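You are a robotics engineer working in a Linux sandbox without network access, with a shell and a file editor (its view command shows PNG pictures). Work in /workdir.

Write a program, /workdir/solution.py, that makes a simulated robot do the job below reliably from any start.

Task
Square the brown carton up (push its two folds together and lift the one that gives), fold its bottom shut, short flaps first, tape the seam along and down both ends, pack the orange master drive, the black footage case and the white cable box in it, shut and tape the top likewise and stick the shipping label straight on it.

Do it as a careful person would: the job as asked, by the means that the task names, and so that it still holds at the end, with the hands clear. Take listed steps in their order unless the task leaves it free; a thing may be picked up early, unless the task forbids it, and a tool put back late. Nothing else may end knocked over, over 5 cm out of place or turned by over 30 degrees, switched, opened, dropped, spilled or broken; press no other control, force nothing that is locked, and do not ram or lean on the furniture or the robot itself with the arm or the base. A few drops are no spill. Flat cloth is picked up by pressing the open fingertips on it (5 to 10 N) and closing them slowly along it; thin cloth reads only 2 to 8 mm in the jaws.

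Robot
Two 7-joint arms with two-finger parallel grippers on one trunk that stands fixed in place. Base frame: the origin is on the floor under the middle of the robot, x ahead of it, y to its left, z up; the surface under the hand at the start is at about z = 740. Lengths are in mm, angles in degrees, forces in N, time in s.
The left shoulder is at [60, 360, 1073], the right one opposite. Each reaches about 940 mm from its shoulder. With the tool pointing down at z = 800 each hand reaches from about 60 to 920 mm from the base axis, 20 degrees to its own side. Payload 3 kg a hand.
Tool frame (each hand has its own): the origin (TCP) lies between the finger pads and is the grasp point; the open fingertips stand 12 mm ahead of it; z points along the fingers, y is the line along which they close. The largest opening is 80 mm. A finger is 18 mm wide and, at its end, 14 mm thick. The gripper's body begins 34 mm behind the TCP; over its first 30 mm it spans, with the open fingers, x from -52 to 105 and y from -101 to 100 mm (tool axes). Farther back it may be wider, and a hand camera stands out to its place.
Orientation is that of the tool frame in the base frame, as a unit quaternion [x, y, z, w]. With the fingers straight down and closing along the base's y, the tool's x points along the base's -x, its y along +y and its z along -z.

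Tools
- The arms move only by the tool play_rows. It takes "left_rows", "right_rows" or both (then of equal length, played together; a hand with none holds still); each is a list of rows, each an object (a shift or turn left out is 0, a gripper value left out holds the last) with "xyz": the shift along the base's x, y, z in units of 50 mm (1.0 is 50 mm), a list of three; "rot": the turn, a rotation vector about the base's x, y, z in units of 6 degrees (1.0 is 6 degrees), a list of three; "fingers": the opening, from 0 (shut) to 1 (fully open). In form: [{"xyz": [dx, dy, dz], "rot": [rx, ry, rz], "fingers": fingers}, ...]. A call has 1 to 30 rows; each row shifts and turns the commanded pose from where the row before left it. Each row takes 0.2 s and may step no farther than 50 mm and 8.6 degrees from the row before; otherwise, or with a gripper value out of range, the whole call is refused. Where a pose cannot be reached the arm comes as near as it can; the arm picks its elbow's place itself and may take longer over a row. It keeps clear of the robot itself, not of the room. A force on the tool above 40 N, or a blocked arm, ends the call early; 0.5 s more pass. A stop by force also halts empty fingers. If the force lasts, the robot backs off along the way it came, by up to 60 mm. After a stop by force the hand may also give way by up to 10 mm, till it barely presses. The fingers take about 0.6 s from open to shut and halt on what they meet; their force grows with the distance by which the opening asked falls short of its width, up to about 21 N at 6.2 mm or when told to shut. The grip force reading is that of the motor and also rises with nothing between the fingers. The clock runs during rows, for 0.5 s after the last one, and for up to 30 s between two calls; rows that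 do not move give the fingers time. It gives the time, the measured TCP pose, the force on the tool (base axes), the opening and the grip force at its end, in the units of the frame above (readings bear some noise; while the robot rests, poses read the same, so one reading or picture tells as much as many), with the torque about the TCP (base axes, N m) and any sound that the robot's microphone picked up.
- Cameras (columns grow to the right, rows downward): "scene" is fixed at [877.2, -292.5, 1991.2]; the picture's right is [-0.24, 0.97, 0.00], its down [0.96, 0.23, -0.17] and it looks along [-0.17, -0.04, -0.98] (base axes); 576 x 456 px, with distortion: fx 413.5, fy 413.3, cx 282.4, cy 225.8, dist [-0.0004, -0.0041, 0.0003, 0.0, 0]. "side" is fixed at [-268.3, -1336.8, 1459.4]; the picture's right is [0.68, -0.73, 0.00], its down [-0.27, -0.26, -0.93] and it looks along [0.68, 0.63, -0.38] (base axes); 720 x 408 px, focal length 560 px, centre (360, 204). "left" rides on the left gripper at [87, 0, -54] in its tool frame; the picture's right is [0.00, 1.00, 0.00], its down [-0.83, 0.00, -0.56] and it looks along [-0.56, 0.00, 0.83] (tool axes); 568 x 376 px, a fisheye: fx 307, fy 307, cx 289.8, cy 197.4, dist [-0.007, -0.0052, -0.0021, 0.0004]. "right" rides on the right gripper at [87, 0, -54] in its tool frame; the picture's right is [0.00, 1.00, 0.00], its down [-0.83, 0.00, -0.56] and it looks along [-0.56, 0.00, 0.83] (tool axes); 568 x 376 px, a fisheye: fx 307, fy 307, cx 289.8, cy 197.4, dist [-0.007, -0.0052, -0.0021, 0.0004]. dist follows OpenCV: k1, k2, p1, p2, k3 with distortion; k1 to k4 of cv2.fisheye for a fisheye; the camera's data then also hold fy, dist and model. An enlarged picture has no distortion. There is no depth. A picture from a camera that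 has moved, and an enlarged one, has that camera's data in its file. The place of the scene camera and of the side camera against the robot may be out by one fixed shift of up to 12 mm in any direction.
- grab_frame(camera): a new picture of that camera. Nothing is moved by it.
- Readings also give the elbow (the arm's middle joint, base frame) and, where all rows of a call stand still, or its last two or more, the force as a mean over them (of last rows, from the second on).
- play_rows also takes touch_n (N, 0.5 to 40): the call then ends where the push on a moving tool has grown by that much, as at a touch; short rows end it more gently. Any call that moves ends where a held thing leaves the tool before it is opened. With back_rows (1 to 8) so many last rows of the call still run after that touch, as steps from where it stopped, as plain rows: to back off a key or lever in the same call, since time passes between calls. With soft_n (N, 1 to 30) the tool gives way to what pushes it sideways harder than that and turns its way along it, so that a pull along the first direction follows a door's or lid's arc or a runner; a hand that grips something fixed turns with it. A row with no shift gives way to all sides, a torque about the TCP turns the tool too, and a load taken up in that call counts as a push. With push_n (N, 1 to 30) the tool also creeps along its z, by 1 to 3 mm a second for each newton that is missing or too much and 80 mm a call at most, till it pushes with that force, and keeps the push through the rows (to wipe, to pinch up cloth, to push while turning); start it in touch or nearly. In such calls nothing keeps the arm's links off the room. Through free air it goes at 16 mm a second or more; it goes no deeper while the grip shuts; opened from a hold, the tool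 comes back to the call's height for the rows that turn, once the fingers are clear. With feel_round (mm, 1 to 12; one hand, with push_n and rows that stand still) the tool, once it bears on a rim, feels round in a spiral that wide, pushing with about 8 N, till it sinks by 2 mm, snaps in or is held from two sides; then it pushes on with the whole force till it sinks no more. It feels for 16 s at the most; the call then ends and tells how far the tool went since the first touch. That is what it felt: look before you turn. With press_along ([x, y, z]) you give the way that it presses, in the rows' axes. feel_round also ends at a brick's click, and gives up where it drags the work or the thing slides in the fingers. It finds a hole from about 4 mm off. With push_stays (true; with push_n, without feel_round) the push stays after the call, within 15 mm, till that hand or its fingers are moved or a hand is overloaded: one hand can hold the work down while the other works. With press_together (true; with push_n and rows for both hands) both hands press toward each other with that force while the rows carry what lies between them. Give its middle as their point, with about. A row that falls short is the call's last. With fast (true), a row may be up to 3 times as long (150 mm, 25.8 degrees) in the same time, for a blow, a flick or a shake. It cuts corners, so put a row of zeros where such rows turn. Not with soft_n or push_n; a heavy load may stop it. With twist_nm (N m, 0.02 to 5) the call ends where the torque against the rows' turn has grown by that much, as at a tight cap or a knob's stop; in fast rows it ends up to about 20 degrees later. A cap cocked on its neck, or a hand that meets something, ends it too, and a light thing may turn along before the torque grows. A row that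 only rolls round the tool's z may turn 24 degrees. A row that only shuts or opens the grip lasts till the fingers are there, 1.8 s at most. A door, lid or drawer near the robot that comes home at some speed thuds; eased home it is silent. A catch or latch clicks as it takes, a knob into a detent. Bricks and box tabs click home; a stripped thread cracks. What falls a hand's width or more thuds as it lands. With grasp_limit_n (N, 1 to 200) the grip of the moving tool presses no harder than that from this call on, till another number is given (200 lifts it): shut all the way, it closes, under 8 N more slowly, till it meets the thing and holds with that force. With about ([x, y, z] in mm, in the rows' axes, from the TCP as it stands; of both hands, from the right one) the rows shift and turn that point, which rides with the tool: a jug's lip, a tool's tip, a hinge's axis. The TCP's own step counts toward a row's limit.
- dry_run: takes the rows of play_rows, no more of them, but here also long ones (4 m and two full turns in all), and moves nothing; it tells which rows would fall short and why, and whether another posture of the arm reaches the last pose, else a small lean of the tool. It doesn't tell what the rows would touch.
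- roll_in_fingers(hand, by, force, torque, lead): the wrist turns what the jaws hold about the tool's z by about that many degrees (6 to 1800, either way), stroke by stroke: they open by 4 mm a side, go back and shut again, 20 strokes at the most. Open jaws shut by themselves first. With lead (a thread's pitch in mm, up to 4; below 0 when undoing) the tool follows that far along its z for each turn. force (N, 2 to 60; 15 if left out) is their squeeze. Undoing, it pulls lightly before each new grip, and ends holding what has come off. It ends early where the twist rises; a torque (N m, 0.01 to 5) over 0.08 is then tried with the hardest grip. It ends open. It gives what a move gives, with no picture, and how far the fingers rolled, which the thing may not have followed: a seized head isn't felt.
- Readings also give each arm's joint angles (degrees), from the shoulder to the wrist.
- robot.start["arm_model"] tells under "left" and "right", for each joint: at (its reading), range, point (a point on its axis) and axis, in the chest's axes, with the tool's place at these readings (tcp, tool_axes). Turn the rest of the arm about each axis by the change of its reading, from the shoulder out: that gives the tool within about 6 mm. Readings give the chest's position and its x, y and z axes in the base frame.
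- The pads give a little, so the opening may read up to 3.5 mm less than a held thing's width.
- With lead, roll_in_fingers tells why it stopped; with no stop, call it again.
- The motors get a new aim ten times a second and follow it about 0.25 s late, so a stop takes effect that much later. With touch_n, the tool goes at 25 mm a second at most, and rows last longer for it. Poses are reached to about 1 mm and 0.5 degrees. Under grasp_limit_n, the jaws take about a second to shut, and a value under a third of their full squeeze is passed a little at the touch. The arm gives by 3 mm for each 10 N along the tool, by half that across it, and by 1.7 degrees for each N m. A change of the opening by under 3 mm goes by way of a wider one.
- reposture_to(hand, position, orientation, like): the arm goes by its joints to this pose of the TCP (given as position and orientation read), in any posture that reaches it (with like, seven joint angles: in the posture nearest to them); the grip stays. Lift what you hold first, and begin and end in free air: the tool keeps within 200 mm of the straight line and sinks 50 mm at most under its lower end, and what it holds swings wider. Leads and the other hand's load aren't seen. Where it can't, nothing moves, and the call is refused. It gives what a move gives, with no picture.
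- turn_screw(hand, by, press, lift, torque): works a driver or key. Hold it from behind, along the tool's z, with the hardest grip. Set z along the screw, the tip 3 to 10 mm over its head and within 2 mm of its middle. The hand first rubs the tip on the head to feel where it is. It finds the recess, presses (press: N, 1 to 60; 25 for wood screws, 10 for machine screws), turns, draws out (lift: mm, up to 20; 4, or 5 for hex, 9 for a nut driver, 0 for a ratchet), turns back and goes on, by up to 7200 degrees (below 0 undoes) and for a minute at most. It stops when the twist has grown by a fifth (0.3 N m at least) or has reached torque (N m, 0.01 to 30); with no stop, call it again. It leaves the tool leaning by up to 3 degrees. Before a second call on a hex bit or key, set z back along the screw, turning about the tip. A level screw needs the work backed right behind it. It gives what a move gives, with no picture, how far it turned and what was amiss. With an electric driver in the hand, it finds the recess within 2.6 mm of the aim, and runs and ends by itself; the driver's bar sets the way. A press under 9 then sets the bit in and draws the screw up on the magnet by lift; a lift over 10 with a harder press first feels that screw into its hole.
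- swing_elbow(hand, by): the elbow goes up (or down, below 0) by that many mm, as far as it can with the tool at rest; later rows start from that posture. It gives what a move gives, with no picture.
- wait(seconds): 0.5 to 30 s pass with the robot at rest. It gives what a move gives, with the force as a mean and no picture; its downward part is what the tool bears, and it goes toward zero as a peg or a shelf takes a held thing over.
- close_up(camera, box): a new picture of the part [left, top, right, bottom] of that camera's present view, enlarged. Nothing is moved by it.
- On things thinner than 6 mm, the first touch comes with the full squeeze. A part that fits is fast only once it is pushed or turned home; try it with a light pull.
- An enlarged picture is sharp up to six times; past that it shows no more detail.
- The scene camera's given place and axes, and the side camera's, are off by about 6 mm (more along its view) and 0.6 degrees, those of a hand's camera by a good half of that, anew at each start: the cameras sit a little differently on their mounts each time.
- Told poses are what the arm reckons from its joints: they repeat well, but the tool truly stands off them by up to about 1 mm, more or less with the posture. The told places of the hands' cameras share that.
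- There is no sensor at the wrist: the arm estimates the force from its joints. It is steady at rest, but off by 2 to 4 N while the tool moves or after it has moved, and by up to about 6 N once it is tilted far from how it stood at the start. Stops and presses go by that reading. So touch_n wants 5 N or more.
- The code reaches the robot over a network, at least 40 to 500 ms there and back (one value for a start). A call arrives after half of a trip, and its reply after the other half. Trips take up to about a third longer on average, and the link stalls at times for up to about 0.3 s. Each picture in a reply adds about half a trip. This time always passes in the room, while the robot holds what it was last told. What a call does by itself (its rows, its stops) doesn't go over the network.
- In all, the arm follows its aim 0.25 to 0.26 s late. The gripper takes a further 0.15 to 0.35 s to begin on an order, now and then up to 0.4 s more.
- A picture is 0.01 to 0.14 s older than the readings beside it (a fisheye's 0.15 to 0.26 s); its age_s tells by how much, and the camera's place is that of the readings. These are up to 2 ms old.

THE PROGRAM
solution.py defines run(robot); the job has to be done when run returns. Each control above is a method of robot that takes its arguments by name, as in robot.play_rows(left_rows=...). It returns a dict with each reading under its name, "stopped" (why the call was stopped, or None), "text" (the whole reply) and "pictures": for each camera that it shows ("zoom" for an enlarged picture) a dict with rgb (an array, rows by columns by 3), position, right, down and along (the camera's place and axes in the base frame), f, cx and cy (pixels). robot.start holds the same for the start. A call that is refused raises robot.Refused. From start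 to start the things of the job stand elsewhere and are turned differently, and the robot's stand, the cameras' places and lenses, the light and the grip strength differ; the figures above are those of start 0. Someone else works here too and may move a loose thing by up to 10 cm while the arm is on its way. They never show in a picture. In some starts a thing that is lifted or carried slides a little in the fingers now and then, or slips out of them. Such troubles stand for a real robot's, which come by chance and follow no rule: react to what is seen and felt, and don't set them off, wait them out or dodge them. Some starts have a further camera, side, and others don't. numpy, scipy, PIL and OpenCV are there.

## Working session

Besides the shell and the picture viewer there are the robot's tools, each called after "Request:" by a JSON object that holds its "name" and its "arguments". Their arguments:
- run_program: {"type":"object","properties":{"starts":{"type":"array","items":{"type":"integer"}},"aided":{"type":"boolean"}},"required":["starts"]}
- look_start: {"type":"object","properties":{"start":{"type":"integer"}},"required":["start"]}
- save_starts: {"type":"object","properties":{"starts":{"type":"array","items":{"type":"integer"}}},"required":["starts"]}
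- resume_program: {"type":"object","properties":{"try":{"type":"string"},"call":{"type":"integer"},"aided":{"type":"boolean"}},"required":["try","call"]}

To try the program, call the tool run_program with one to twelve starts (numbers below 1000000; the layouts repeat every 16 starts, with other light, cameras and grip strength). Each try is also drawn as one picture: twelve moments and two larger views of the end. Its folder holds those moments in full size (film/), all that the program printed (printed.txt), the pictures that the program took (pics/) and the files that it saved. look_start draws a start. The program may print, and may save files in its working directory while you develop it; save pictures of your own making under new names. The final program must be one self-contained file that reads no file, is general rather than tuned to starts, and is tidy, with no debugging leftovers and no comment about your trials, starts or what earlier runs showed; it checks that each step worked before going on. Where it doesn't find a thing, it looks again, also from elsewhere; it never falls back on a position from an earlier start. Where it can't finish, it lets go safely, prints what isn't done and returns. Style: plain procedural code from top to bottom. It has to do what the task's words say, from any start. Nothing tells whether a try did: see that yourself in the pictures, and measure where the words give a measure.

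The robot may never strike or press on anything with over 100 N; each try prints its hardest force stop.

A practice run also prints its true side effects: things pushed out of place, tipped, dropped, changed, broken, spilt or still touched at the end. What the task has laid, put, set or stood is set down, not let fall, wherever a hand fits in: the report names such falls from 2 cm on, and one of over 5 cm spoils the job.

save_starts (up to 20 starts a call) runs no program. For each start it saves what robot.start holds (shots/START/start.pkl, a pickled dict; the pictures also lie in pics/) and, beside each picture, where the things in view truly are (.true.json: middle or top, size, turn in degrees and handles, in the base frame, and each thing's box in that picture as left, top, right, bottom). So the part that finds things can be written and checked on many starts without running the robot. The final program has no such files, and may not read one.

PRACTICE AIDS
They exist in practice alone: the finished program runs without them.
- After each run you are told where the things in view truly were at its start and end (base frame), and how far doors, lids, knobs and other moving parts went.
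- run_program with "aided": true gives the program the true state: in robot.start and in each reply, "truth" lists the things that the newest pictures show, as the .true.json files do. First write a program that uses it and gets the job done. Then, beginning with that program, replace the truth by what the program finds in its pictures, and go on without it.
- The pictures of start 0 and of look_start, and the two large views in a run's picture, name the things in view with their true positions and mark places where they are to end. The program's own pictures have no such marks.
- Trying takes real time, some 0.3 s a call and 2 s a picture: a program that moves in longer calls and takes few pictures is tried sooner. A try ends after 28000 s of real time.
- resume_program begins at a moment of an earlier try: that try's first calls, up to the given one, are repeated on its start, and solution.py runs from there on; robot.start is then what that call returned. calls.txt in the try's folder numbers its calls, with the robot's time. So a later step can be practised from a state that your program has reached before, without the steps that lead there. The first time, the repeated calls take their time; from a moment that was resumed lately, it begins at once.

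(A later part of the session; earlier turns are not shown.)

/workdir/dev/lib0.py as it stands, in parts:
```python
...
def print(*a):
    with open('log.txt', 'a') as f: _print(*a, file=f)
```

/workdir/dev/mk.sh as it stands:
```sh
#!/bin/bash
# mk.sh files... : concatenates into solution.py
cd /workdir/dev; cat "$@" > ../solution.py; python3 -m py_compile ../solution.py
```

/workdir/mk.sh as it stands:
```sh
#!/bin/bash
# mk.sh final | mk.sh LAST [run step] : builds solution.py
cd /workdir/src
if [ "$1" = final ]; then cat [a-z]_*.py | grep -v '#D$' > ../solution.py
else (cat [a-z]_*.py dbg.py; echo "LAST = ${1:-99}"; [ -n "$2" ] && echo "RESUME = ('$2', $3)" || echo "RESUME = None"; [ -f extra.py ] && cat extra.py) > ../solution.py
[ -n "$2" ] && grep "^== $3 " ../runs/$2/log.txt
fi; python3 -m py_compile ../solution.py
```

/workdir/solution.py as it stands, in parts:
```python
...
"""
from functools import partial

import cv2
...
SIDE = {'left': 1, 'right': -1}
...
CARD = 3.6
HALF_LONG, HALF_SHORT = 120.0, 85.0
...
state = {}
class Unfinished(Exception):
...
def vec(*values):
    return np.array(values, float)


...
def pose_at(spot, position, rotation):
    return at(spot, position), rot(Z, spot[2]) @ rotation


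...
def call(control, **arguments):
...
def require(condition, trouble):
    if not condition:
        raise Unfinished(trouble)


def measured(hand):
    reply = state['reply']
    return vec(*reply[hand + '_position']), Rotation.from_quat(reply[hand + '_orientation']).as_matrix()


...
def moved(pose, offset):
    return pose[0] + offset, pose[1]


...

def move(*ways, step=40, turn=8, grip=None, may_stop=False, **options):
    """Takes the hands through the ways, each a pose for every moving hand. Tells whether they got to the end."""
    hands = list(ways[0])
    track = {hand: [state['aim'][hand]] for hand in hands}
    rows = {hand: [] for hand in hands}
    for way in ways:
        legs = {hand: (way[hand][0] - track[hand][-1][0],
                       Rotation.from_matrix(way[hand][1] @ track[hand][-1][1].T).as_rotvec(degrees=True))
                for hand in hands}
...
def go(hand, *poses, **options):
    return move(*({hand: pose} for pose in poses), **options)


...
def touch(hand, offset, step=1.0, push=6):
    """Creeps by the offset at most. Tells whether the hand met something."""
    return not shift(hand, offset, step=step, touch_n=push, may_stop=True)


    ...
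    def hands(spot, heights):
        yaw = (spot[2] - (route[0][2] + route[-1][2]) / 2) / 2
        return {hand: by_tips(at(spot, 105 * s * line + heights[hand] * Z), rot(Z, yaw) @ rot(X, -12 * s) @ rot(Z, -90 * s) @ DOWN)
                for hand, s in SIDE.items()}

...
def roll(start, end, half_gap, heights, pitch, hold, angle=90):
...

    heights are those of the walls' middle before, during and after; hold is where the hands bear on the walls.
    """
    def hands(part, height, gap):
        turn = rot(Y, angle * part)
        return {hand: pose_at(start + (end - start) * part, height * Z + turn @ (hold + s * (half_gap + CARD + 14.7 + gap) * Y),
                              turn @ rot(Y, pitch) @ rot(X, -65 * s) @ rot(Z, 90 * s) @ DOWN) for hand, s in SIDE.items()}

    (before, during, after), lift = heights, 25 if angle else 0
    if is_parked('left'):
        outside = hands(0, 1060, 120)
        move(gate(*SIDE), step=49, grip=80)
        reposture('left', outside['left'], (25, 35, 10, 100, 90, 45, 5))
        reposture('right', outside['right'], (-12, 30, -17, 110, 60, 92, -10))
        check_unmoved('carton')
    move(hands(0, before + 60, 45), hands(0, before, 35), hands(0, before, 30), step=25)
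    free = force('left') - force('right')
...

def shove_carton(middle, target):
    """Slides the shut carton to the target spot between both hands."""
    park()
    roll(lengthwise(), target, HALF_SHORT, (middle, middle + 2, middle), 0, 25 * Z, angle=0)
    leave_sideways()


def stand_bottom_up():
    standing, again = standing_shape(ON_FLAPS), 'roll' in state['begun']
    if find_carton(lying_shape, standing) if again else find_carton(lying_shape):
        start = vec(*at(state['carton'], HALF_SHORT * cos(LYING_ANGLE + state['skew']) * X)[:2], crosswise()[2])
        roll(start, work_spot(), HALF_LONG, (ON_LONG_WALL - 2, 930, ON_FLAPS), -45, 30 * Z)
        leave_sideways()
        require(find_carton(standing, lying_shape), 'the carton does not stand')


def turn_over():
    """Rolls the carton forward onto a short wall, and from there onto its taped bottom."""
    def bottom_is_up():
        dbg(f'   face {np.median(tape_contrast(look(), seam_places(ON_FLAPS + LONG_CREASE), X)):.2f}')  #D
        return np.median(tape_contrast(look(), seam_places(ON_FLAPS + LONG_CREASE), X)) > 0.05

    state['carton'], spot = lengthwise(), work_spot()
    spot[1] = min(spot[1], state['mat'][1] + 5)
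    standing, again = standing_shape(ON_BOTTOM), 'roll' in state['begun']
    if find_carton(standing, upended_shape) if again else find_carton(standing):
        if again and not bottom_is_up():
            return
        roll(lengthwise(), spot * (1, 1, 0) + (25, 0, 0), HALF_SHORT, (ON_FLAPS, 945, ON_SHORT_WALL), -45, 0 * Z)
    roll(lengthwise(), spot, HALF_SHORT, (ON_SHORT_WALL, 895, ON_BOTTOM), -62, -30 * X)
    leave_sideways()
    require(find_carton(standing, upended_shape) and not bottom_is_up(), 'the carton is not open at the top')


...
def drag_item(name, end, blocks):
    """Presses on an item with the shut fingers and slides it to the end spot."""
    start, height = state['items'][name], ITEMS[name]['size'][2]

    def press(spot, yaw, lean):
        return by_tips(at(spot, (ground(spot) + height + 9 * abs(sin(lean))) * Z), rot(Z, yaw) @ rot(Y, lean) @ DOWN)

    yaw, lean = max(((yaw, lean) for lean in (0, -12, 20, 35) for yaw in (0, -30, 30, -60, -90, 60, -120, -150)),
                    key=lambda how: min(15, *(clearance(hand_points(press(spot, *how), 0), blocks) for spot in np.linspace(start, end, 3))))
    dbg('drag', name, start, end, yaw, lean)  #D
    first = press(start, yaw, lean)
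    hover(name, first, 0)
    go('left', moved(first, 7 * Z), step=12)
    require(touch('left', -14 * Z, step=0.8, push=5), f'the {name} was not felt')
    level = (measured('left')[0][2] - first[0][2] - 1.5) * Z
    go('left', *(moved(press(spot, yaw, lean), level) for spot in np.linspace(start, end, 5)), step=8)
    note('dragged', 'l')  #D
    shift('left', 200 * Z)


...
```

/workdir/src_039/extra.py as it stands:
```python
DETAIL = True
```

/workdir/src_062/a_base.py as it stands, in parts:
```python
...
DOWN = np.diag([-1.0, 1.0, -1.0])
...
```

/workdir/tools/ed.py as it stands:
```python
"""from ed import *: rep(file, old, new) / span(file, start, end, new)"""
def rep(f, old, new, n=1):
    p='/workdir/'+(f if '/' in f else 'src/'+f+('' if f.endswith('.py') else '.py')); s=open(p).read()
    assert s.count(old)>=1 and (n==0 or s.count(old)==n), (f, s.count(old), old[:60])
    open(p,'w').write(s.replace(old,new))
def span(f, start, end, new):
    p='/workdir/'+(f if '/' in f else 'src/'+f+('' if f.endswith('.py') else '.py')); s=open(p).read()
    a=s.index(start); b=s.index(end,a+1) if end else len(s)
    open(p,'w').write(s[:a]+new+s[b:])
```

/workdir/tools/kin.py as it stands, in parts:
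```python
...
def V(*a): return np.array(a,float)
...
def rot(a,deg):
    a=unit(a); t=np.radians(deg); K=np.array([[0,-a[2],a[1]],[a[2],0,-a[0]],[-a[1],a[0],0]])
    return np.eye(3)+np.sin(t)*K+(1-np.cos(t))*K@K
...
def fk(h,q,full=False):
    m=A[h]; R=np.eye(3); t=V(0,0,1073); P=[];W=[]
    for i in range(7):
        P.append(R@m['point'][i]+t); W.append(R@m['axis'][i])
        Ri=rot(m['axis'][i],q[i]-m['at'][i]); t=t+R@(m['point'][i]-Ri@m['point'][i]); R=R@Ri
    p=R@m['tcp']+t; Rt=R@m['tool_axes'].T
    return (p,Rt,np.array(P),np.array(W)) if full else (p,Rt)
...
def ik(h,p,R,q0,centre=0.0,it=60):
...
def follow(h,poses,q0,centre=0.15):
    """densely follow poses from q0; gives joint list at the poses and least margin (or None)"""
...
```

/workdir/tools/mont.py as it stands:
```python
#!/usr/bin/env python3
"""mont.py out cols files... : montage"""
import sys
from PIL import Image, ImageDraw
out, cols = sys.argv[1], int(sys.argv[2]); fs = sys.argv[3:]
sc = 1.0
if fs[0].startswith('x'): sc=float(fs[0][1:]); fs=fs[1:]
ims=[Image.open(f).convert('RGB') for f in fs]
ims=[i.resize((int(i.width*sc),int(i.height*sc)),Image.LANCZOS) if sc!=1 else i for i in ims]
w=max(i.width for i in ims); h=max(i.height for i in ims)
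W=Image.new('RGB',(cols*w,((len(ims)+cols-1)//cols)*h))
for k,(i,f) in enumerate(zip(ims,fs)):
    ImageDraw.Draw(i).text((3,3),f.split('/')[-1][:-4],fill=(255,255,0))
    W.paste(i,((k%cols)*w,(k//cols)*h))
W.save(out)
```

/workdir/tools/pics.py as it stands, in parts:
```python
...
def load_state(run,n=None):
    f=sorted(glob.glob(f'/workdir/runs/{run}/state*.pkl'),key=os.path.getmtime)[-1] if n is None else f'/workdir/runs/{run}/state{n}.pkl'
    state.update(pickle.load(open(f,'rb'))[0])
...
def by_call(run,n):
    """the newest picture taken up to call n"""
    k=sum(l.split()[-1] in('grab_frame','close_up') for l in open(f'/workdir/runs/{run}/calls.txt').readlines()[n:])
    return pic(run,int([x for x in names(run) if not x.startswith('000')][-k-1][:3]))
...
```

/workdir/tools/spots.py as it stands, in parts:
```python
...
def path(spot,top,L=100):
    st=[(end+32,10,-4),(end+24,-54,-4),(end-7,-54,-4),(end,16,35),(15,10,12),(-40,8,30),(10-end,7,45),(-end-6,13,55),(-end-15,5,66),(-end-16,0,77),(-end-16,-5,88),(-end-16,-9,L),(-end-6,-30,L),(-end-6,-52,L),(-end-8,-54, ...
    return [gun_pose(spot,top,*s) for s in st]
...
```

```bash
cd /workdir && grep -h -B3 "dragged |l [-0-9,]* [^|]*$" runs/0[4-6]*/log.txt | grep -E "^drag|dragged" | sed -E 's/ bb90.*//; s/ master drive| footage case| cable box//' | paste - - | awk '!s[$2 $3 $4]++' | cut -c1-150 | head -20; sed -n '/^== 10/,$p' runs/063_start123/log.txt | sed -E 's/ bb90.*//' | cut -c1-200 | head -40; grep -h -A7 "^== 5" runs/063_start12[04]/log.txt | grep " q" | sed -E 's/ bb90.*//'
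```

```text
drag orange [476.8  -9.3   6.9] [442.3  19.6   6.9] 0 -12	[275] dragged |l 441,20,779 d1,-0,2 F2,0,6
drag orange [449.9 -36.8   1.9] [426.4 -45.3   1.9] 0 0	[216] dragged |l 428,-45,778 d1,0,2 F-1,1,4
drag orange [648.5 309.4  12.5] [661.  331.1  12.5] -30 0	[197] dragged |l 661,331,778 d0,-0,3 F-2,-1,6  
drag black [658.8 232.7  -3.6] [651.  277.   -3.6] -30 0	[236] dragged |l 651,275,780 d-0,-2,3 F-0,-3,5
drag orange [450.9 -49.5   1.6] [427.4 -58.    1.6] 0 0	[202] dragged |l 428,-58,778 F1,3,4
drag black [622.5 139.4  27.4] [645.  178.3  27.4] -60 0	[310] dragged |l 645,178,780 d-0,-0,4 F-2,-5,8
drag orange [607.3 162.3 -23.9] [584.8 201.3 -23.9] -60 -12	[201] dragged |l 584,204,780 d0,1,2 F1,-3,6
drag orange [475.1  -9.    7.4] [440.6  19.9   7.4] 0 -12	[238] dragged |l 438,19,780 F1,-2,5
drag black [528.9 154.2  -8.3] [486.6 169.6  -8.3] -30 -12	[287] dragged |l 484,171,782 F1,0,2
drag orange [646.3 307.7  12.8] [658.8 329.4  12.8] -30 0	[242] dragged |l 659,328,778 d0,-1,3 F1,1,7  
drag orange [451.  -50.1   1.6] [427.5 -58.6   1.6] 0 0	[206] dragged |l 428,-59,778 F1,-0,6
drag black [629.3 122.7  26.9] [651.8 161.7  26.9] -60 0	[319] dragged |l 651,160,781 d-1,-1,3 F-2,-2,5
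drag orange [475.6  -9.2   7.4] [441.1  19.7   7.4] 0 -12	[238] dragged |l 440,18,780 F1,-4,2
drag black [529.6 153.8  -8.3] [487.3 169.2  -8.3] -30 -12	[287] dragged |l 485,170,782 F2,-2,4
drag orange [646.2 309.1  12.8] [658.7 330.8  12.8] -30 0	[222] dragged |l 660,330,778 d1,-1,3 F-1,0,8  
drag black [659.5 232.7  -3.9] [637.  271.7  -3.9] -30 0	[323] dragged |l 638,270,780 d1,-1,2 F1,-2,6
drag black [628.6 123.   27. ] [651.1 162.   27. ] -60 0	[359] dragged |l 652,161,780 d1,-1,3 F-2,-3,5
drag white [532.8  86.9  29.6] [509.3  95.4  29.6] 0 0	[297] dragged |l 510,95,788 F2,-0,4
drag orange [475.4  -9.3   7.6] [441.   19.7   7.6] 0 -12	[245] dragged |l 438,20,780 F-1,-0,4
drag black [528.8 154.2  -8.1] [486.5 169.6  -8.1] -30 -12	[299] dragged |l 485,171,782 d0,0,2 F1,0,4
== 10 tape the top [call 396] t=859.0 real=1082
[397] carton 511.3,-312.3,21.5,-2.7 c0.28,0.29 yaw -158.0 or:-3,-12,758/-1 bl:-2,-12,781/-1 wh:-2,-12,809/0 
[403] held |l 443,-337,864 d0,-1,8 F0,1,12 o76 q62,52,3,76,-42,39,80
   [407-408] SHIFTED red tape gun by 6,0,0 to 563,-652,773 yaw 11.0 tilt 0
[409] grasp |r 540,-677,768 d-2,-0,0 F1,-0,4 o22
   [411] extra {'heard': 'thud'}
   [411] STOP stopped in row 16 (right hand): the held thing left the tool; the commanded pose is now the measured one
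RETRY [411] Unfinished('stopped in row 16 (right hand): the held thing left the tool; the commanded pose is now the measured one') require:116 < move:171 < go:177 < roller:1209 < run_tape:1219 < tape_
[411] then |l 442,-338,867 F-2,3,6 o76 q62,51,3,76,-42,39,80 |r 577,-531,1089 F4,-2,2 q-41,42,18,65,26,133,26
   [410-416] SHIFTED red tape gun by 34,228,-282 to 596,-428,821 yaw -16.0 tilt 90
[421] carton 509.3,-312.5,21.3,-2.8 c0.25,0.28 yaw -159.0 or:-2,-12,758/-0 bl:-1,-12,781/-0 wh:-1,-12,809/-0 
   [421] LOW handle 0.36
[422] gun -90:531,-408,-22 c0.22 90:622,-443,-12 c0.20 -90:617,-441,-13 c0.19 
fetch (-90, -50) 0 40 -29
RETRY [426] Unfinished('the hand met something on its way to the tape gun') require:116 < feel_down_to:1087 < fetch_gun:1120 < ready_gun:1172 < tape_seam:1296 < succeeds:1621
[426] then |l 150,740,1120 F-1,1,-2 q-76,-30,-1,141,-1,69,-1 |r 579,-428,855 F4,-2,2 q-24,37,16,98,-1,85,14 bt53 fb90 ft53 lb90 lt94 rb90 rt93 
[436] carton 508.6,-312.1,21.3,-2.9 c0.25,0.28 yaw -159.0 or:-2,-11,758/-0 bl:-1,-11,781/-0 wh:-1,-11,809/1 
   [436] LOW handle 0.36
[437] gun -90:531,-409,-22 c0.22 90:621,-443,-12 c0.20 -90:618,-441,-13 c0.19 
fetch (-90, -50) 0 40 -28
   [440-441] SHIFTED orange master drive by -3,2,0 to 510,-322,758 yaw -158.0 tilt 0
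RETRY [441] Unfinished('the hand met something on its way to the tape gun') require:116 < feel_down_to:1087 < fetch_gun:1120 < ready_gun:1172 < tape_seam:1296 < succeeds:1621
[441] then |l 151,740,1120 F-0,1,-1 q-76,-30,-0,141,-0,69,-2 |r 579,-429,851 F3,-2,0 q-25,38,17,98,-1,84,14 bt53 fb90 ft53 lb90 lt94 rb90 rt93 
   [442-443] SHIFTED white cable box by -3,2,0 to 511,-322,809 yaw -158.0 tilt 0
[451] carton 507.7,-310.6,21.9,-2.6 c0.26,0.28 yaw -158.0 or:-2,-11,758/0 bl:-0,-12,781/0 wh:-1,-12,809/0 
   [451] LOW handle 0.36
[452] gun -90:531,-409,-22 c0.22 90:622,-443,-12 c0.20 -90:618,-441,-13 c0.19 
fetch (-90, -50) 0 40 -26
   [455-456] SHIFTED black footage case by -3,2,0 to 511,-322,781 yaw -158.0 tilt 0
   [455-456] SHIFTED red tape gun by -5,1,-1 to 591,-427,820 yaw -16.0 tilt 90
RETRY [456] Unfinished('the hand met something on its way to the tape gun') require:116 < feel_down_to:1087 < fetch_gun:1120 < ready_gun:1172 < tape_seam:1296 < succeeds:1621
[456] then |l 150,740,1120 F-1,1,-2 q-75,-30,-1,141,-1,69,-1 |r 580,-428,842 F4,-2,2 q-24,38,16,99,-1,83,14 bt53 fb90 ft53 lb90 lt94 rb90 rt93 
[466] carton 507.7,-310.3,22.3,-2.8 c0.25,0.28 yaw -158.0 or:-2,-11,758/-0 bl:-1,-12,781/-0 wh:-1,-11,809/-0 
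[467] gun -90:547,-422,-12 c0.24 -90:517,-405,-21 c0.21 90:567,-429,-10 c0.19 
fetch (-90, 21) 0 30 1
[472] grasp |r 640,-441,830 F3,-1,2 o55
   [475] extra {'right hand out of reach, approached as far as the arm can': 'row 8 (row 8: the arm is stretched; short by 14.0 mm and 4.0 degrees)'}
RETRY [475] Unfinished('right hand out of reach, approached as far as the arm can') require:116 < move:171 < go:177 < fetch_gun:1124 < ready_gun:1172 < tape_seam:1296 < succeeds:1621
[475] then |l 150,740,1120 F0,1,-2 q-76,-30,-1,141,-0,69,-1 |r 610,-630,985 F3,-3,-4 o54 q-21,67,-12,27,4,136,-69 bt53 fb90 ft54 lt94 rb90 rt93 rw88 
   [477] extra {'right hand out of reach, approached as far as the arm can': 'row 1 (row 1: the arm is stretched; short by 9.0 mm and 0.0 degrees)'}
[199] beside |l 561,-139,880 F-2,4,-2 q73,38,-31,112,160,44,-18 |r 630,-396,880 F-1,0,0 q-21,38,-1,106,65,87,-14
[202] rolled |l 621,-88,874 d1,4,0 F-1,9,-2 q39,51,-19,88,94,82,93 |r 621,-295,874 d1,-4,0 F-2,-6,-2 q-10,42,-2,98,57,95,81
[205] beside |l 590,-58,868 F-2,3,-3 q56,37,-26,119,142,66,-35 |r 591,-325,868 F-0,1,-1 q-19,28,3,129,90,76,-41
[208] rolled |l 564,-93,833 d-1,4,0 F-6,10,-0 q45,40,-13,110,116,58,64 |r 628,-290,833 d3,-3,0 F5,-6,-1 q-8,50,-0,88,47,96,62
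[187] beside |l 555,-139,880 F0,2,-0 q73,38,-30,113,162,44,-20 |r 628,-396,880 F-4,-0,-2 q-24,38,2,106,63,86,-14
[190] rolled |l 621,-166,873 d1,4,-1 F0,7,-2 q41,56,-15,77,96,76,98 |r 620,-373,874 d-0,-3,0 F-4,-6,-2 q-16,45,-3,92,52,100,80
[193] beside |l 589,-136,868 F1,2,0 q60,42,-23,109,147,58,-34 |r 590,-404,868 F-2,-1,-3 q-30,31,4,124,81,79,-39
[196] rolled |l 578,-169,833 d-1,3,-0 F-3,6,1 q45,48,-10,94,108,57,72 |r 613,-373,833 d1,-5,0 F1,-6,-3 q-17,48,-0,92,46,95,60
```

```bash
cd /workdir && sed -n '/\[477\]/,$p' runs/063_start123/log.txt | sed -E 's/ b[bt][0-9]+ .*//' | cut -c1-200 | head -20; ls runs/063_start123/fit4[2-9]*.jpg runs/063_start123/fit5*.jpg | tr '\n' ' '; cat > /tmp/t.py <<'EOF'
exec(open('/workdir/tools/pics.py').read())
run='063_start123'; load_state(run)
for n in (422,467): cv2.imwrite(f'/tmp/p{n}.png',by_call(run,n)['rgb'][...,::-1])
EOF
python3 /tmp/t.py; python3 tools/mont.py pics/m.png 2 x0.9 /tmp/p422.png runs/063_start123/fit422.jpg /tmp/p467.png $(ls runs/063_start123/pics/*scene.png | tail -1); cat tools/guns.py
```

```text
   [477] extra {'right hand out of reach, approached as far as the arm can': 'row 1 (row 1: the arm is stretched; short by 9.0 mm and 0.0 degrees)'}
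[490] carton 507.5,-310.2,22.1,-2.8 c0.26,0.28 yaw -158.0 or:-2,-11,758/-0 bl:-1,-12,781/-0 wh:-1,-11,809/-0 
[491] gun -90:548,-429,-7 c0.25 90:565,-433,-6 c0.21 -90:511,-413,-17 c0.19 
fetch (-90, 21) 0 30 -2
[496] grasp |r 643,-440,830 F4,-3,2 o55
   [499] extra {'right hand out of reach, approached as far as the arm can': 'row 8 (row 8: the arm is stretched; short by 14.0 mm and 4.0 degrees)'}
RETRY [499] Unfinished('right hand out of reach, approached as far as the arm can') require:116 < move:171 < go:177 < fetch_gun:1124 < ready_gun:1172 < tape_seam:1296 < succeeds:1621
[499] then |l 151,740,1120 F-1,1,-2 q-75,-30,-2,141,-1,69,-1 |r 610,-630,985 F4,-1,-3 o54 q-21,66,-12,27,4,136,-69
   [501] extra {'right hand out of reach, approached as far as the arm can': 'row 1 (row 1: the arm is stretched; short by 9.0 mm and 0.0 degrees)'}
runs/063_start123/fit421.jpg runs/063_start123/fit422.jpg runs/063_start123/fit436.jpg runs/063_start123/fit437.jpg runs/063_start123/fit451.jpg runs/063_start123/fit452.jpg runs/063_start123/fit466.jpg runs/063_start123/fit467.jpg runs/063_start123/fit490.jpg runs/063_start123/fit491.jpg """guns.py runs... : refits every logged dropped gun"""
import sys,re; sys.path.insert(0,'/workdir/tools'); args=sys.argv[1:]
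exec(open('/workdir/tools/pics.py').read())
def dbg(*a): print(*a)
ims=[]
def dbg_fit(*a): pass
for run in args:
    load_state(run); log=open(f'/workdir/runs/{run}/log.txt').read()
    off=len(open(f'/workdir/runs/{run}/calls.txt').readlines())-max(map(int,re.findall(r'\[(?:call )?(\d+)\]',log))) if run.startswith('049') else 0
    for n,old in re.findall(r'\[(\d+)\] gun (\S+)',log):
        n=int(n)+off; v=by_call(run,n); D['n']=f'{run} {n} was {old}'
        c=v['position']+v['axes']@((v['rgb'].shape[1]/2-v['cx'])/v['f'],(v['rgb'].shape[0]/2-v['cy'])/v['f'],1)*1; d=c-v['position']; c=v['position']+d*(GUN_Z-v['position'][2])/d[2]
        h,_=find_patches(v,'crimson',[(0,0,131,27)],c,150)
        _,spot,st=fit_gun(v,h,STANCES); im=np.ascontiguousarray(v['rgb'][...,::-1])
        for p in (HANDLE+block(131,24,-14,11),[ROLL+(54*cos(a),54*sin(a),z) for a in range(0,360,20) for z in(-24,24)],[ROLLER+(12*cos(a),12*sin(a),z) for a in range(0,360,30) for z in(-24,24)]):
            cv2.polylines(im,[cv2.convexHull(project(v,at(spot,gun_points(st,p))).astype(np.int32))],True,(255,255,0),2)
        cv2.putText(im,f'{n} {st[0]}',(5,40),0,1.4,(255,0,255),3); ims.append(cv2.resize(im,(330,270)))
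while len(ims)%4: ims.append(ims[0]*0)
cv2.imwrite('/workdir/pics/m.png',np.vstack([np.hstack(ims[i:i+4]) for i in range(0,len(ims),4)]))ls: cannot access 'runs/063_start123/fit5*.jpg': No such file or directory
```

View /workdir/pics/m.png

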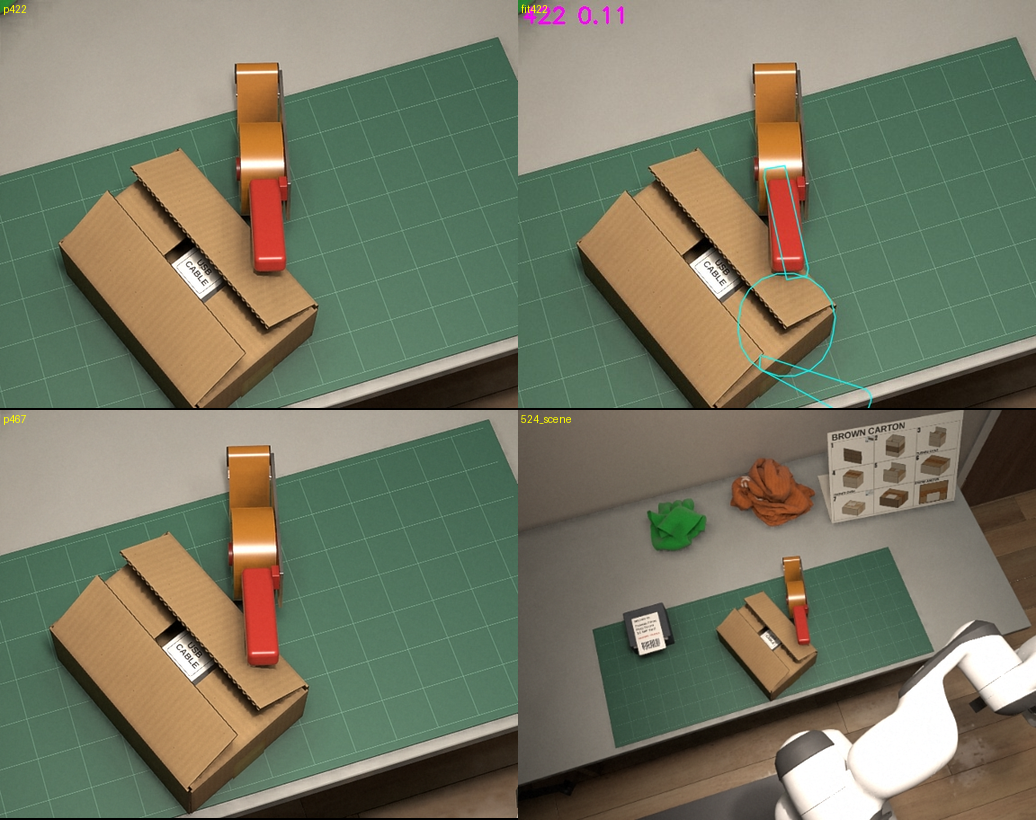

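```bash
cd /workdir && for f in runs/0[4-6]*/log.txt; do grep -A1 "^RETRY.*held thing left" $f | grep -v "^--" | paste - - | sed -E "s/RETRY \[([0-9]+)\].*in row ([0-9]+) \((.).*(go|shift|fingers|reposture):[0-9]+ < ([a-z_]+):[0-9]+ < ([a-z_]+).*then \|l ([-0-9,]+).*\|r ([-0-9,]+).*/\1 \3 row\2 \4 \5 \6 \7 \8/" | sed "s/^/${f:5:12} /" | cut -c1-130; done; cat dev/extra_drop.py
```

```text
062_start112 229 l row14 go carry_item pack_item 561,-51,980 151,-741,1119
062_start112 401 r row8 go take_gun run_tape 520,-290,867 607,-577,922
062_start112 465 r row8 go put_back run_tape 572,91,1056 622,-577,847
063_start109 277 l row8 go carry_item pack_item 410,0,930 469,-109,1430
063_start109 469 r row1 go put_back run_tape 435,22,1056 482,-648,1048
063_start120 372 r row11 go take_gun run_tape 493,-314,868 560,-541,1009
063_start123 129 r row3 go roller run_tape 521,-290,951 548,-660,1102
063_start123 411 r row16 go roller run_tape 442,-338,867 577,-531,1089
063_start124 231 l row8 go carry_item pack_item 411,208,935 148,-740,1120
063_start127 226 l row12 go carry_item pack_item 497,182,981 150,-741,1120
def drop_test(kind):
    ready_gun(); take_gun()
    p = vec(*state['gun'][:2], 0)
    if kind == 'mirror':
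        go('right', (p + (0, 0, 1000), rot(X, 80) @ DOWN), (p + (0, -10, 850), rot(X, 130) @ DOWN), may_stop=True)
    else:
        axes = np.column_stack([-Z, X, -Y])
        go('right', (p + (-20, 30, 1060), axes @ DOWN), (p + (10, 30, 980), rot(Y, -kind) @ axes @ DOWN), may_stop=True)
    note('drop', 'r', q=True); fingers(80, 'right', may_stop=True); let_go(); dbg_side()
def tape_test(middle):
    find_carton(standing_shape(middle, 90, SPRUNG_ANGLE))
    while KINDS:
        drop_test(KINDS.pop(0))
    ready_gun(); dbg_side()
KINDS = ['mirror', 60]
STEPS[4] = ('test', tape_test, ON_FLAPS)sed: -e expression #1, char 18: unknown option to 's'
sed: -e expression #1, char 18: unknown option to 's'
sed: -e expression #1, char 18: unknown option to 's'
sed: -e expression #1, char 18: unknown option to 's'
sed: -e expression #1, char 18: unknown option to 's'
sed: -e expression #1, char 18: unknown option to 's'
sed: -e expression #1, char 18: unknown option to 's'
sed: -e expression #1, char 18: unknown option to 's'
sed: -e expression #1, char 18: unknown option to 's'
sed: -e expression #1, char 18: unknown option to 's'
sed: -e expression #1, char 18: unknown option to 's'
sed: -e expression #1, char 18: unknown option to 's'
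sed: -e expression #1, char 18: unknown option to 's'
sed: -e expression #1, char 18: unknown option to 's'
sed: -e expression #1, char 18: unknown option to 's'
sed: -e expression #1, char 18: unknown option to 's'
sed: -e expression #1, char 18: unknown option to 's'
sed: -e expression #1, char 18: unknown option to 's'
sed: -e expression #1, char 18: unknown option to 's'
sed: -e expression #1, char 18: unknown option to 's'
sed: -e expression #1, char 18: unknown option to 's'
sed: -e expression #1, char 18: unknown option to 's'
sed: -e expression #1, char 18: unknown option to 's'
sed: -e expression #1, char 18: unknown option to 's'
sed: -e expression #1, char 18: unknown option to 's'
sed: -e expression #1, char 18: unknown option to 's'
sed: -e expression #1, char 18: unknown option to 's'
sed: -e expression #1, char 18: unknown option to 's'
sed: -e expression #1, char 18: unknown option to 's'
sed: -e expression #1, char 18: unknown option to 's'
sed: -e expression #1, char 18: unknown option to 's'
sed: -e expression #1, char 18: unknown option to 's'
sed: -e expression #1, char 18: unknown option to 's'
sed: -e expression #1, char 18: unknown option to 's'
sed: -e expression #1, char 18: unknown option to 's'
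sed: -e expression #1, char 18: unknown option to 's'
sed: -e expression #1, char 18: unknown option to 's'
sed: -e expression #1, char 18: unknown option to 's'
sed: -e expression #1, char 18: unknown option to 's'
sed: -e expression #1, char 18: unknown option to 's'
sed: -e expression #1, char 18: unknown option to 's'
sed: -e expression #1, char 18: unknown option to 's'
sed: -e expression #1, char 18: unknown option to 's'
sed: -e expression #1, char 18: unknown option to 's'
sed: -e expression #1, char 18: unknown option to 's'
sed: -e expression #1, char 18: unknown option to 's'
sed: -e expression #1, char 18: unknown option to 's'
sed: -e expression #1, char 18: unknown option to 's'
sed: -e expression #1, char 18: unknown option to 's'
sed: -e expression #1, char 18: unknown option to 's'
sed: -e expression #1, char 18: unknown option to 's'
sed: -e expression #1, char 18: unknown option to 's'
sed: -e expression #1, char 18: unknown option to 's'
```

```bash
cd /workdir && cat > tools/slips.py <<'EOF'
import glob,re,sys
for f in sorted(glob.glob('/workdir/runs/%s*/log.txt'%(sys.argv[1] if len(sys.argv)>1 else '0[4-9]'))):
    L=open(f).read().split('\n')
    for i,l in enumerate(L):
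        m=re.match(r"RETRY \[(\d+)\].*in row (\d+) \((.).*held thing left.*go:\d+ < (\w+):\d+ < (\w+)",l)
        if m and m[3]=='r':
            g=next((x for x in L[i:i+40] if '] gun ' in x),'')
            print(f.split('/')[3],m[1],'row',m[2],m[4],re.search(r'\|r (\S+)',L[i+1])[1],g[10:36])
EOF
python3 tools/slips.py
```

```text
040_start25 187 row 26 roller 671,-351,1159 
041_start25 461 row 8 put_back 543,-675,827 
041_start31 352 row 8 take_gun 582,-593,919 
041_start42 144 row 8 take_gun 568,-529,911 
047_start25 433 row 8 take_gun 531,-696,930 0:512,-728,18 c0.46 -90:50
047_start25 638 row 2 roller 540,-701,1097 
047_start27 127 row 8 take_gun 532,-670,924 0:515,-687,13 c0.46 90:516
047_start27 339 row 1 put_back 540,-666,1050 
047_start31 148 row 3 shift 584,-504,1132 -90:690,-469,203 c0.64 90:
052_start31 143 row 21 flip_gun 531,-585,1062 -90:366,-520,-57 c0.15 0:4
053_start25 211 row 8 put_back 530,-691,828 0:520,-706,17 c0.33 -90:56
053_start31 127 row 8 take_gun 578,-591,912 0:572,-604,12 c0.33 -90:56
053_start42 390 row 9 take_gun 563,-527,950 0:551,-553,15 c0.30 -90:54
062_start112 401 row 8 take_gun 607,-577,922 0:608,-604,18 c0.31 -90:60
062_start112 465 row 8 put_back 622,-577,847 0:606,-606,23 c0.31 -90:60
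063_start109 469 row 1 put_back 482,-648,1048 0:471,-687,29 c0.28 -90:46
063_start120 372 row 11 take_gun 560,-541,1009 0:556,-592,23 c0.33 -90:54
063_start123 129 row 3 roller 548,-660,1102 0:519,-742,24 c0.32 -90:50
063_start123 411 row 16 roller 577,-531,1089 -90:531,-408,-22 c0.22 90:
```

```bash
cd /workdir && cat > /tmp/t.py <<'EOF'
import sys; sys.path.insert(0,'/workdir/tools')
from kin import *
def pose(s,spot,z,gap,pitch,part,lean=65):
    T=rot(Y,90*part); W=rot(Z,spot[2])
    return V(spot[0],spot[1],z)+W@(0,s*(85+18.3+gap),0), W@T@rot(Y,pitch)@rot(X,-lean*s)@rot(Z,90*s)@DOWN
for spot in ((593,-264,17.5),(560,-285,24),(610,-260,12)):
  for pitch in (-45,-35,-25):
    out=''
    for h,s,like in (('left',1,(25,35,10,100,90,45,5)),('right',-1,(-12,30,-17,110,60,92,-10))):
        q,ok=ik(h,*pose(s,spot,1060,120,pitch,0),like,it=100); a=V(*spot); e=V(620,-290,0)
        ps=[pose(s,spot,880,30,pitch,0),pose(s,spot,880,0,pitch,0),pose(s,(a+e)/2,945,0,pitch,.5),pose(s,e,868,0,pitch,1)]
        qs,m=follow(h,ps,q,centre=0)
        out+=f' | {q} {qs[0] if qs else None} {qs[-1] if qs else None} {m and round(m)}' if s>0 else f' R {m and round(m)}'
    print(spot,pitch,out.replace('.','').replace('  ',' '))
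EOF
python3 /tmp/t.py; python3 - <<'EOF'
import re,glob,numpy as np,collections
R=np.array([[-164,164],[-99,99],[-164,164],[6,174],[-164,164],[-33,179],[-209,119]]); W=collections.defaultdict(list)
for f in glob.glob('/workdir/runs/06[23]*/log.txt')+glob.glob('/workdir/runs/053*/log.txt'):
    for l in open(f):
        if l.startswith('=='): st=l.split()[1]
        if not l.startswith('[') or ' then ' in l: continue
        for h,q in re.findall(r'\|([lr])[^|]* q([-0-9,]+)',l):
            q=np.array(q.split(','),float); m=np.minimum(q-R[:,0],R[:,1]-q); m[3]=min(m[3],q[3]-27); W[st,l.split()[1],h,int(m.argmin())+1].append(m.min())
for k,v in W.items():
    if min(v)<22: print(k,min(v),np.median(v),len(v))
EOF
```

```text
(593, -264, 17.5) -45  | [ 26  3 15 127 150 25 -25] [ 43 33  1 112 164 38 -39] [ 43 33  1 112 164 38 -39] None R 43
(593, -264, 17.5) -35  | [ 25  3 16 127 140 24 -7] [ 32 34 13 110 158 33 -31] [ 16 63 26 71 65 61 112] 5 R 34
(593, -264, 17.5) -25  | [ 25  3 17 127 129 24 12] [ 31 34 13 109 150 30 -15] [ 22 64 14 67 76 71 119] 00 R 24
(560, -285, 24) -45  | [138 22 -91 131 164 26 -12] None None None R 43
(560, -285, 24) -35  | [134  6 -87 129 164 20 -18] None None None R 34
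(560, -285, 24) -25  | [ 30  1 18 127 158 16 -9] None None None R 24
(610, -260, 12) -45  | [ 23  7 14 124 133 30 -13] [ 29 36 12 108 150 36 -36] [ 19 60 20 74 70 58 101] 13 R 43
(610, -260, 12) -35  | [ 22  7 15 124 124 29  4] [ 29 36 12 106 143 33 -21] [ 20 62 18 71 72 64 110] 9 R 33
(610, -260, 12) -25  | [ 22  7 14 123 114 30 21] [ 29 36 13 105 134 31 -5] [ 22 64 14 67 76 71 119] 00 R 24
('2', 'beside', 'l', 5) 15.0 28.0 33
('4', 'near', 'r', 4) 18.0 22.0 31
('5', 'beside', 'l', 5) 0.0 4.0 66
('5', 'rolled', 'l', 7) 17.0 25.5 50
('11', 'beside', 'l', 5) 0.0 7.0 14
('11', 'peeled', 'l', 4) 21.0 29.5 22
```

```bash
cd /workdir && cat > /tmp/t.py <<'EOF'
import sys; sys.path.insert(0,'/workdir/tools')
from kin import *
def pose(s,spot,z,gap,pitch,part,lean=65):
    T=rot(Y,90*part); W=rot(Z,spot[2])
    return V(spot[0],spot[1],z)+W@(0,s*(85+18.3+gap),0), W@T@rot(Y,pitch)@rot(X,-lean*s)@rot(Z,90*s)@DOWN
def fixed(P,q3,q0):
    def f(v):
        p,R=fk('left',np.insert(v,2,q3)); return np.r_[(p-P[0])/300,Rot.from_matrix(R@P[1].T).as_rotvec()]
    r=least_squares(f,np.delete(q0,2)); return np.insert(r.x,2,q3) if r.cost<1e-6 else None
for spot,z,pitches in (((593,-264,17.5),880,(-45,-35)),((560,-285,24),880,(-45,-35)),((460,-335,23),822,(0,15,30))):
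  for pitch in pitches:
   for lean in (65,78):
    P=pose(1,spot,z,0,pitch,0,lean); out=[]
    for q3 in (-60,-45,-30,0,30,45,60):
        q=fixed(P,q3,V(45-q3,35,0,110,150,40,-30)); out.append('-' if q is None else f'{q[0]:.0f}/{q[1]:.0f}/{q[4]:.0f}/{q[5]:.0f}')
    print(spot,pitch,lean,*out)
EOF
python3 /tmp/t.py; grep -h -A8 "^== 11" runs/063_start1{09,29,24}/log.txt | grep -E "beside|rolled" | sed -E 's/ b[bt]90.*//' | cut -c1-150
```

```text
(593, -264, 17.5) -45 65 101/63/169/46 88/49/166/43 74/41/165/40 45/37/165/36 17/42/167/31 3/50/169/29 -10/64/175/27
(593, -264, 17.5) -45 78 99/66/172/66 85/50/164/62 71/43/159/58 42/38/152/51 15/43/147/43 1/51/145/37 -11/66/145/27
(593, -264, 17.5) -35 65 100/62/162/48 87/48/159/42 73/41/158/38 45/37/158/32 17/42/161/26 4/50/166/23 -9/65/176/20
(593, -264, 17.5) -35 78 98/65/169/66 85/50/161/62 70/42/156/58 42/38/149/50 15/43/145/41 2/51/143/34 -10/65/143/25
(560, -285, 24) -45 65 108/63/179/34 94/48/181/34 80/40/183/35 51/35/185/36 22/40/186/37 7/47/186/39 -7/62/186/40
(560, -285, 24) -45 78 107/65/182/54 93/49/176/54 78/41/173/53 49/36/169/50 19/41/165/46 5/49/163/43 -8/65/162/38
(560, -285, 24) -35 65 107/62/171/36 93/47/173/33 79/40/175/32 50/35/178/31 21/40/182/31 7/47/185/32 -7/62/187/34
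(560, -285, 24) -35 78 107/64/178/55 92/48/173/54 78/41/170/52 48/36/166/48 19/41/163/44 5/49/162/40 -8/64/162/35
(460, -335, 23) 0 65 117/70/166/46 102/53/164/41 88/45/163/37 58/40/165/32 29/46/170/28 14/55/174/26 -0/72/183/25
(460, -335, 23) 0 78 119/75/185/56 103/56/178/56 88/47/174/55 57/41/168/52 27/47/163/47 12/56/161/43 -2/74/160/36
(460, -335, 23) 15 65 115/69/163/54 101/53/157/48 86/45/155/43 57/40/153/35 29/46/155/27 15/55/160/22 0/73/173/17
(460, -335, 23) 15 78 118/75/183/60 102/56/175/59 87/47/169/57 56/41/163/53 27/47/158/46 12/57/156/41 -2/74/155/33
(460, -335, 23) 30 65 113/69/162/64 99/53/154/57 84/45/149/51 56/41/144/41 28/46/142/30 14/55/143/23 2/71/153/13
(460, -335, 23) 30 78 117/76/182/64 101/57/172/63 86/47/166/61 56/42/159/55 26/48/153/47 12/57/150/41 -2/74/149/31
[591] beside |l 410,-215,822 F-1,1,-1 q55,37,3,112,163,35,8 |r 510,-463,822 F0,-2,1 q-5,44,-25,106,47,100,12
[594] rolled |l 550,-177,822 d0,3,0 F-3,6,2 q39,46,2,98,107,45,38 |r 550,-384,822 d1,-4,0 F-1,-10,2 q0,36,-23,120,70,86,21
[478] beside |l 413,-212,822 F-2,0,2 q43,38,14,112,164,33,0 |r 513,-460,821 F1,-2,1 q1,46,-32,105,51,103,10
[481] rolled |l 552,-177,822 d1,3,0 F-3,4,3 q28,48,15,97,102,39,36 |r 552,-384,822 d-0,-4,0 F2,-9,4 q6,38,-29,119,72,89,21
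[463] beside |l 456,-190,822 F1,0,1 q30,41,23,110,158,30,-2 |r 556,-438,822 F-0,0,-2 q2,50,-32,98,55,105,14
[466] rolled |l 591,-177,822 d1,3,0 F0,8,2 q20,54,25,90,89,34,42 |r 590,-384,822 d-0,-4,0 F-4,-10,-3 q7,43,-30,112,75,92,23
```

```bash
cd /workdir && cat > /tmp/e6.py <<'EOF'
from ed import *
span('b_motion', "def move(*ways", "def go(", '''def leg(start, end):
    """The shift and the rotation vector from pose to pose."""
    return end[0] - start[0], Rotation.from_matrix(end[1] @ start[1].T).as_rotvec(degrees=True)


def stride(starts, ends, step, turn):
    """How many such steps and turns it takes the hands from these poses to those."""
    legs = [leg(starts[hand], ends[hand]) for hand in ends]
    return max(1, int(np.ceil(np.max(np.linalg.norm(legs, axis=-1) / (step, turn)))))


def part_way(start, end, part):
    offset, angle = leg(start, end)
    return start[0] + part * offset, Rotation.from_rotvec(part * angle, degrees=True).as_matrix() @ start[1]


def rows_for(hand, track, grip):
    width = {} if grip is None else {'fingers': (grip[hand] if isinstance(grip, dict) else grip) / 80}
    legs = [leg(start[hand], end[hand]) for start, end in zip([state['aim'], *track], track)]
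    return [{'xyz': (offset / 50).tolist(), 'rot': (angle / 6).tolist(), **width} for offset, angle in legs]


def move(*ways, step=40, turn=8, grip=None, may_stop=False, **options):
    """Takes the hands through the ways, each a pose for every moving hand. Tells whether they got to the end.

    A row that an arm misses by only a little is passed over.
    """
    track = []
    for starts, ends in zip([state['aim'], *ways], ways):
        parts = np.linspace(0, 1, stride(starts, ends, step, turn) + 1)[1:]
        track += [{hand: part_way(starts[hand], ends[hand], part) for hand in ends} for part in parts]
    while track:
        rows = {hand + '_rows': rows_for(hand, track[:30], grip) for hand in ways[0]}
        reply = call('play_rows', **rows, **options)
        short = next((key for key in reply if 'out of reach' in key), None)
        if reply['stopped'] or short:
            state['aim'].update({hand: measured(hand) for hand in (SIDE if reply['stopped'] else ways[0])})
            done = 0 if reply['stopped'] else int(re.search(r'\\d+', reply[short])[0])
            if done and stride(state['aim'], track[done - 1], 7, 3) == 1:
                return move(*(track[done:] or track[-1:]), step=49, grip=grip, may_stop=may_stop, **options) if track[done:] else True
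            require(may_stop, reply['stopped'] or short)
            return False
        state['aim'].update(track[:30][-1])
        track = track[30:]
    return True


'''.replace("return move(*(track[done:] or track[-1:]), step=49, grip=grip, may_stop=may_stop, **options) if track[done:] else True",
            "return done == len(track) or move(*track[done:], step=49, grip=grip, may_stop=may_stop, **options)"))
rep('a_base', "from functools import partial\n", "import re\nfrom functools import partial\n")
rep('g_pack', """    require(touch('left', -14 * Z, step=0.8, push=5), f'the {name} was not felt')
    level = (measured('left')[0][2] - first[0][2] - 1.5) * Z
    go('left', *(moved(press(spot, yaw, lean), level) for spot in np.linspace(start, end, 5)), step=8)
""", """    go('left', moved(first, -3.5 * Z), step=1)
    go('left', *(moved(press(spot, yaw, lean), -3.5 * Z) for spot in np.linspace(start, end, 5)), step=8)
""")
span('e_carton', "    def hands(part, height, gap):", "    (before, during, after), lift", '''    def hands(part, height, gap):
        turn, spot, poses = rot(Y, angle * part), start + (end - start) * part, {}
        for hand, s in SIDE.items():
            # A carton that is turned to the left needs a flatter left hand, or the forearm cannot twist far enough.
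            lean = np.interp(spot[2], (8, 18), (65, 77)) if hand == 'left' and angle and half_gap == HALF_SHORT else 65
            rotation = rot(Y, pitch) @ rot(X, -lean * s) @ rot(Z, 90 * s) @ DOWN
            position = hold + s * (half_gap + CARD + gap) * Y - rotation @ (9, 0, 12)
            poses[hand] = pose_at(spot, height * Z + turn @ position, turn @ rotation)
        return poses

''')
rep('e_carton', "0, 25 * Z, angle=0)", "12, 33 * Z, angle=0)")
rep('e_carton', "-45, 30 * Z)", "-45, vec(-2, 0, 32))")
rep('e_carton', "-45, 0 * Z)", "-45, vec(-2, 0, 2))")
rep('e_carton', "-62, -30 * X)", "-62, vec(-33, 0, 1))")
EOF
PYTHONPATH=tools:$PYTHONPATH python3 /tmp/e6.py; ./mk.sh 99; python3 - <<'EOF'
exec(open('/workdir/solution.py').read())
for s in (1,-1):
  for p in (0,-45,-62): print(rot(Y,p)@rot(X,-65*s)@rot(Z,90*s)@DOWN@(9,0,12))
EOF
grep -h "out of reach" runs/0[3-6]*/log.txt | grep -v "'row 1'}" | grep extra | sed -E 's/.*can.: //' | cut -c1-150 | sed -E 's/[0-9]+(\.[0-9])?/N/g' | sort | uniq -c
```

```text
[ -0.  -14.7   3.1]
[ -2.2 -14.7   2.2]
[ -2.7 -14.7   1.4]
[-0.  14.7  3.1]
[-2.2 14.7  2.2]
[-2.7 14.7  1.4]
     12 'row N (row N: joint N at its end (N is at the shoulder); short by N mm and N degrees)'}
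      4 'row N (row N: joint N, N at its end (N is at the shoulder); short by N mm and N degrees)'}
      1 'row N (row N: the arm is stretched
     11 'row N (row N: the arm is stretched; short by N mm and N degrees)'}
     30 'row N (row N: the arm would meet the other arm; short by N mm and N degrees)'}
```

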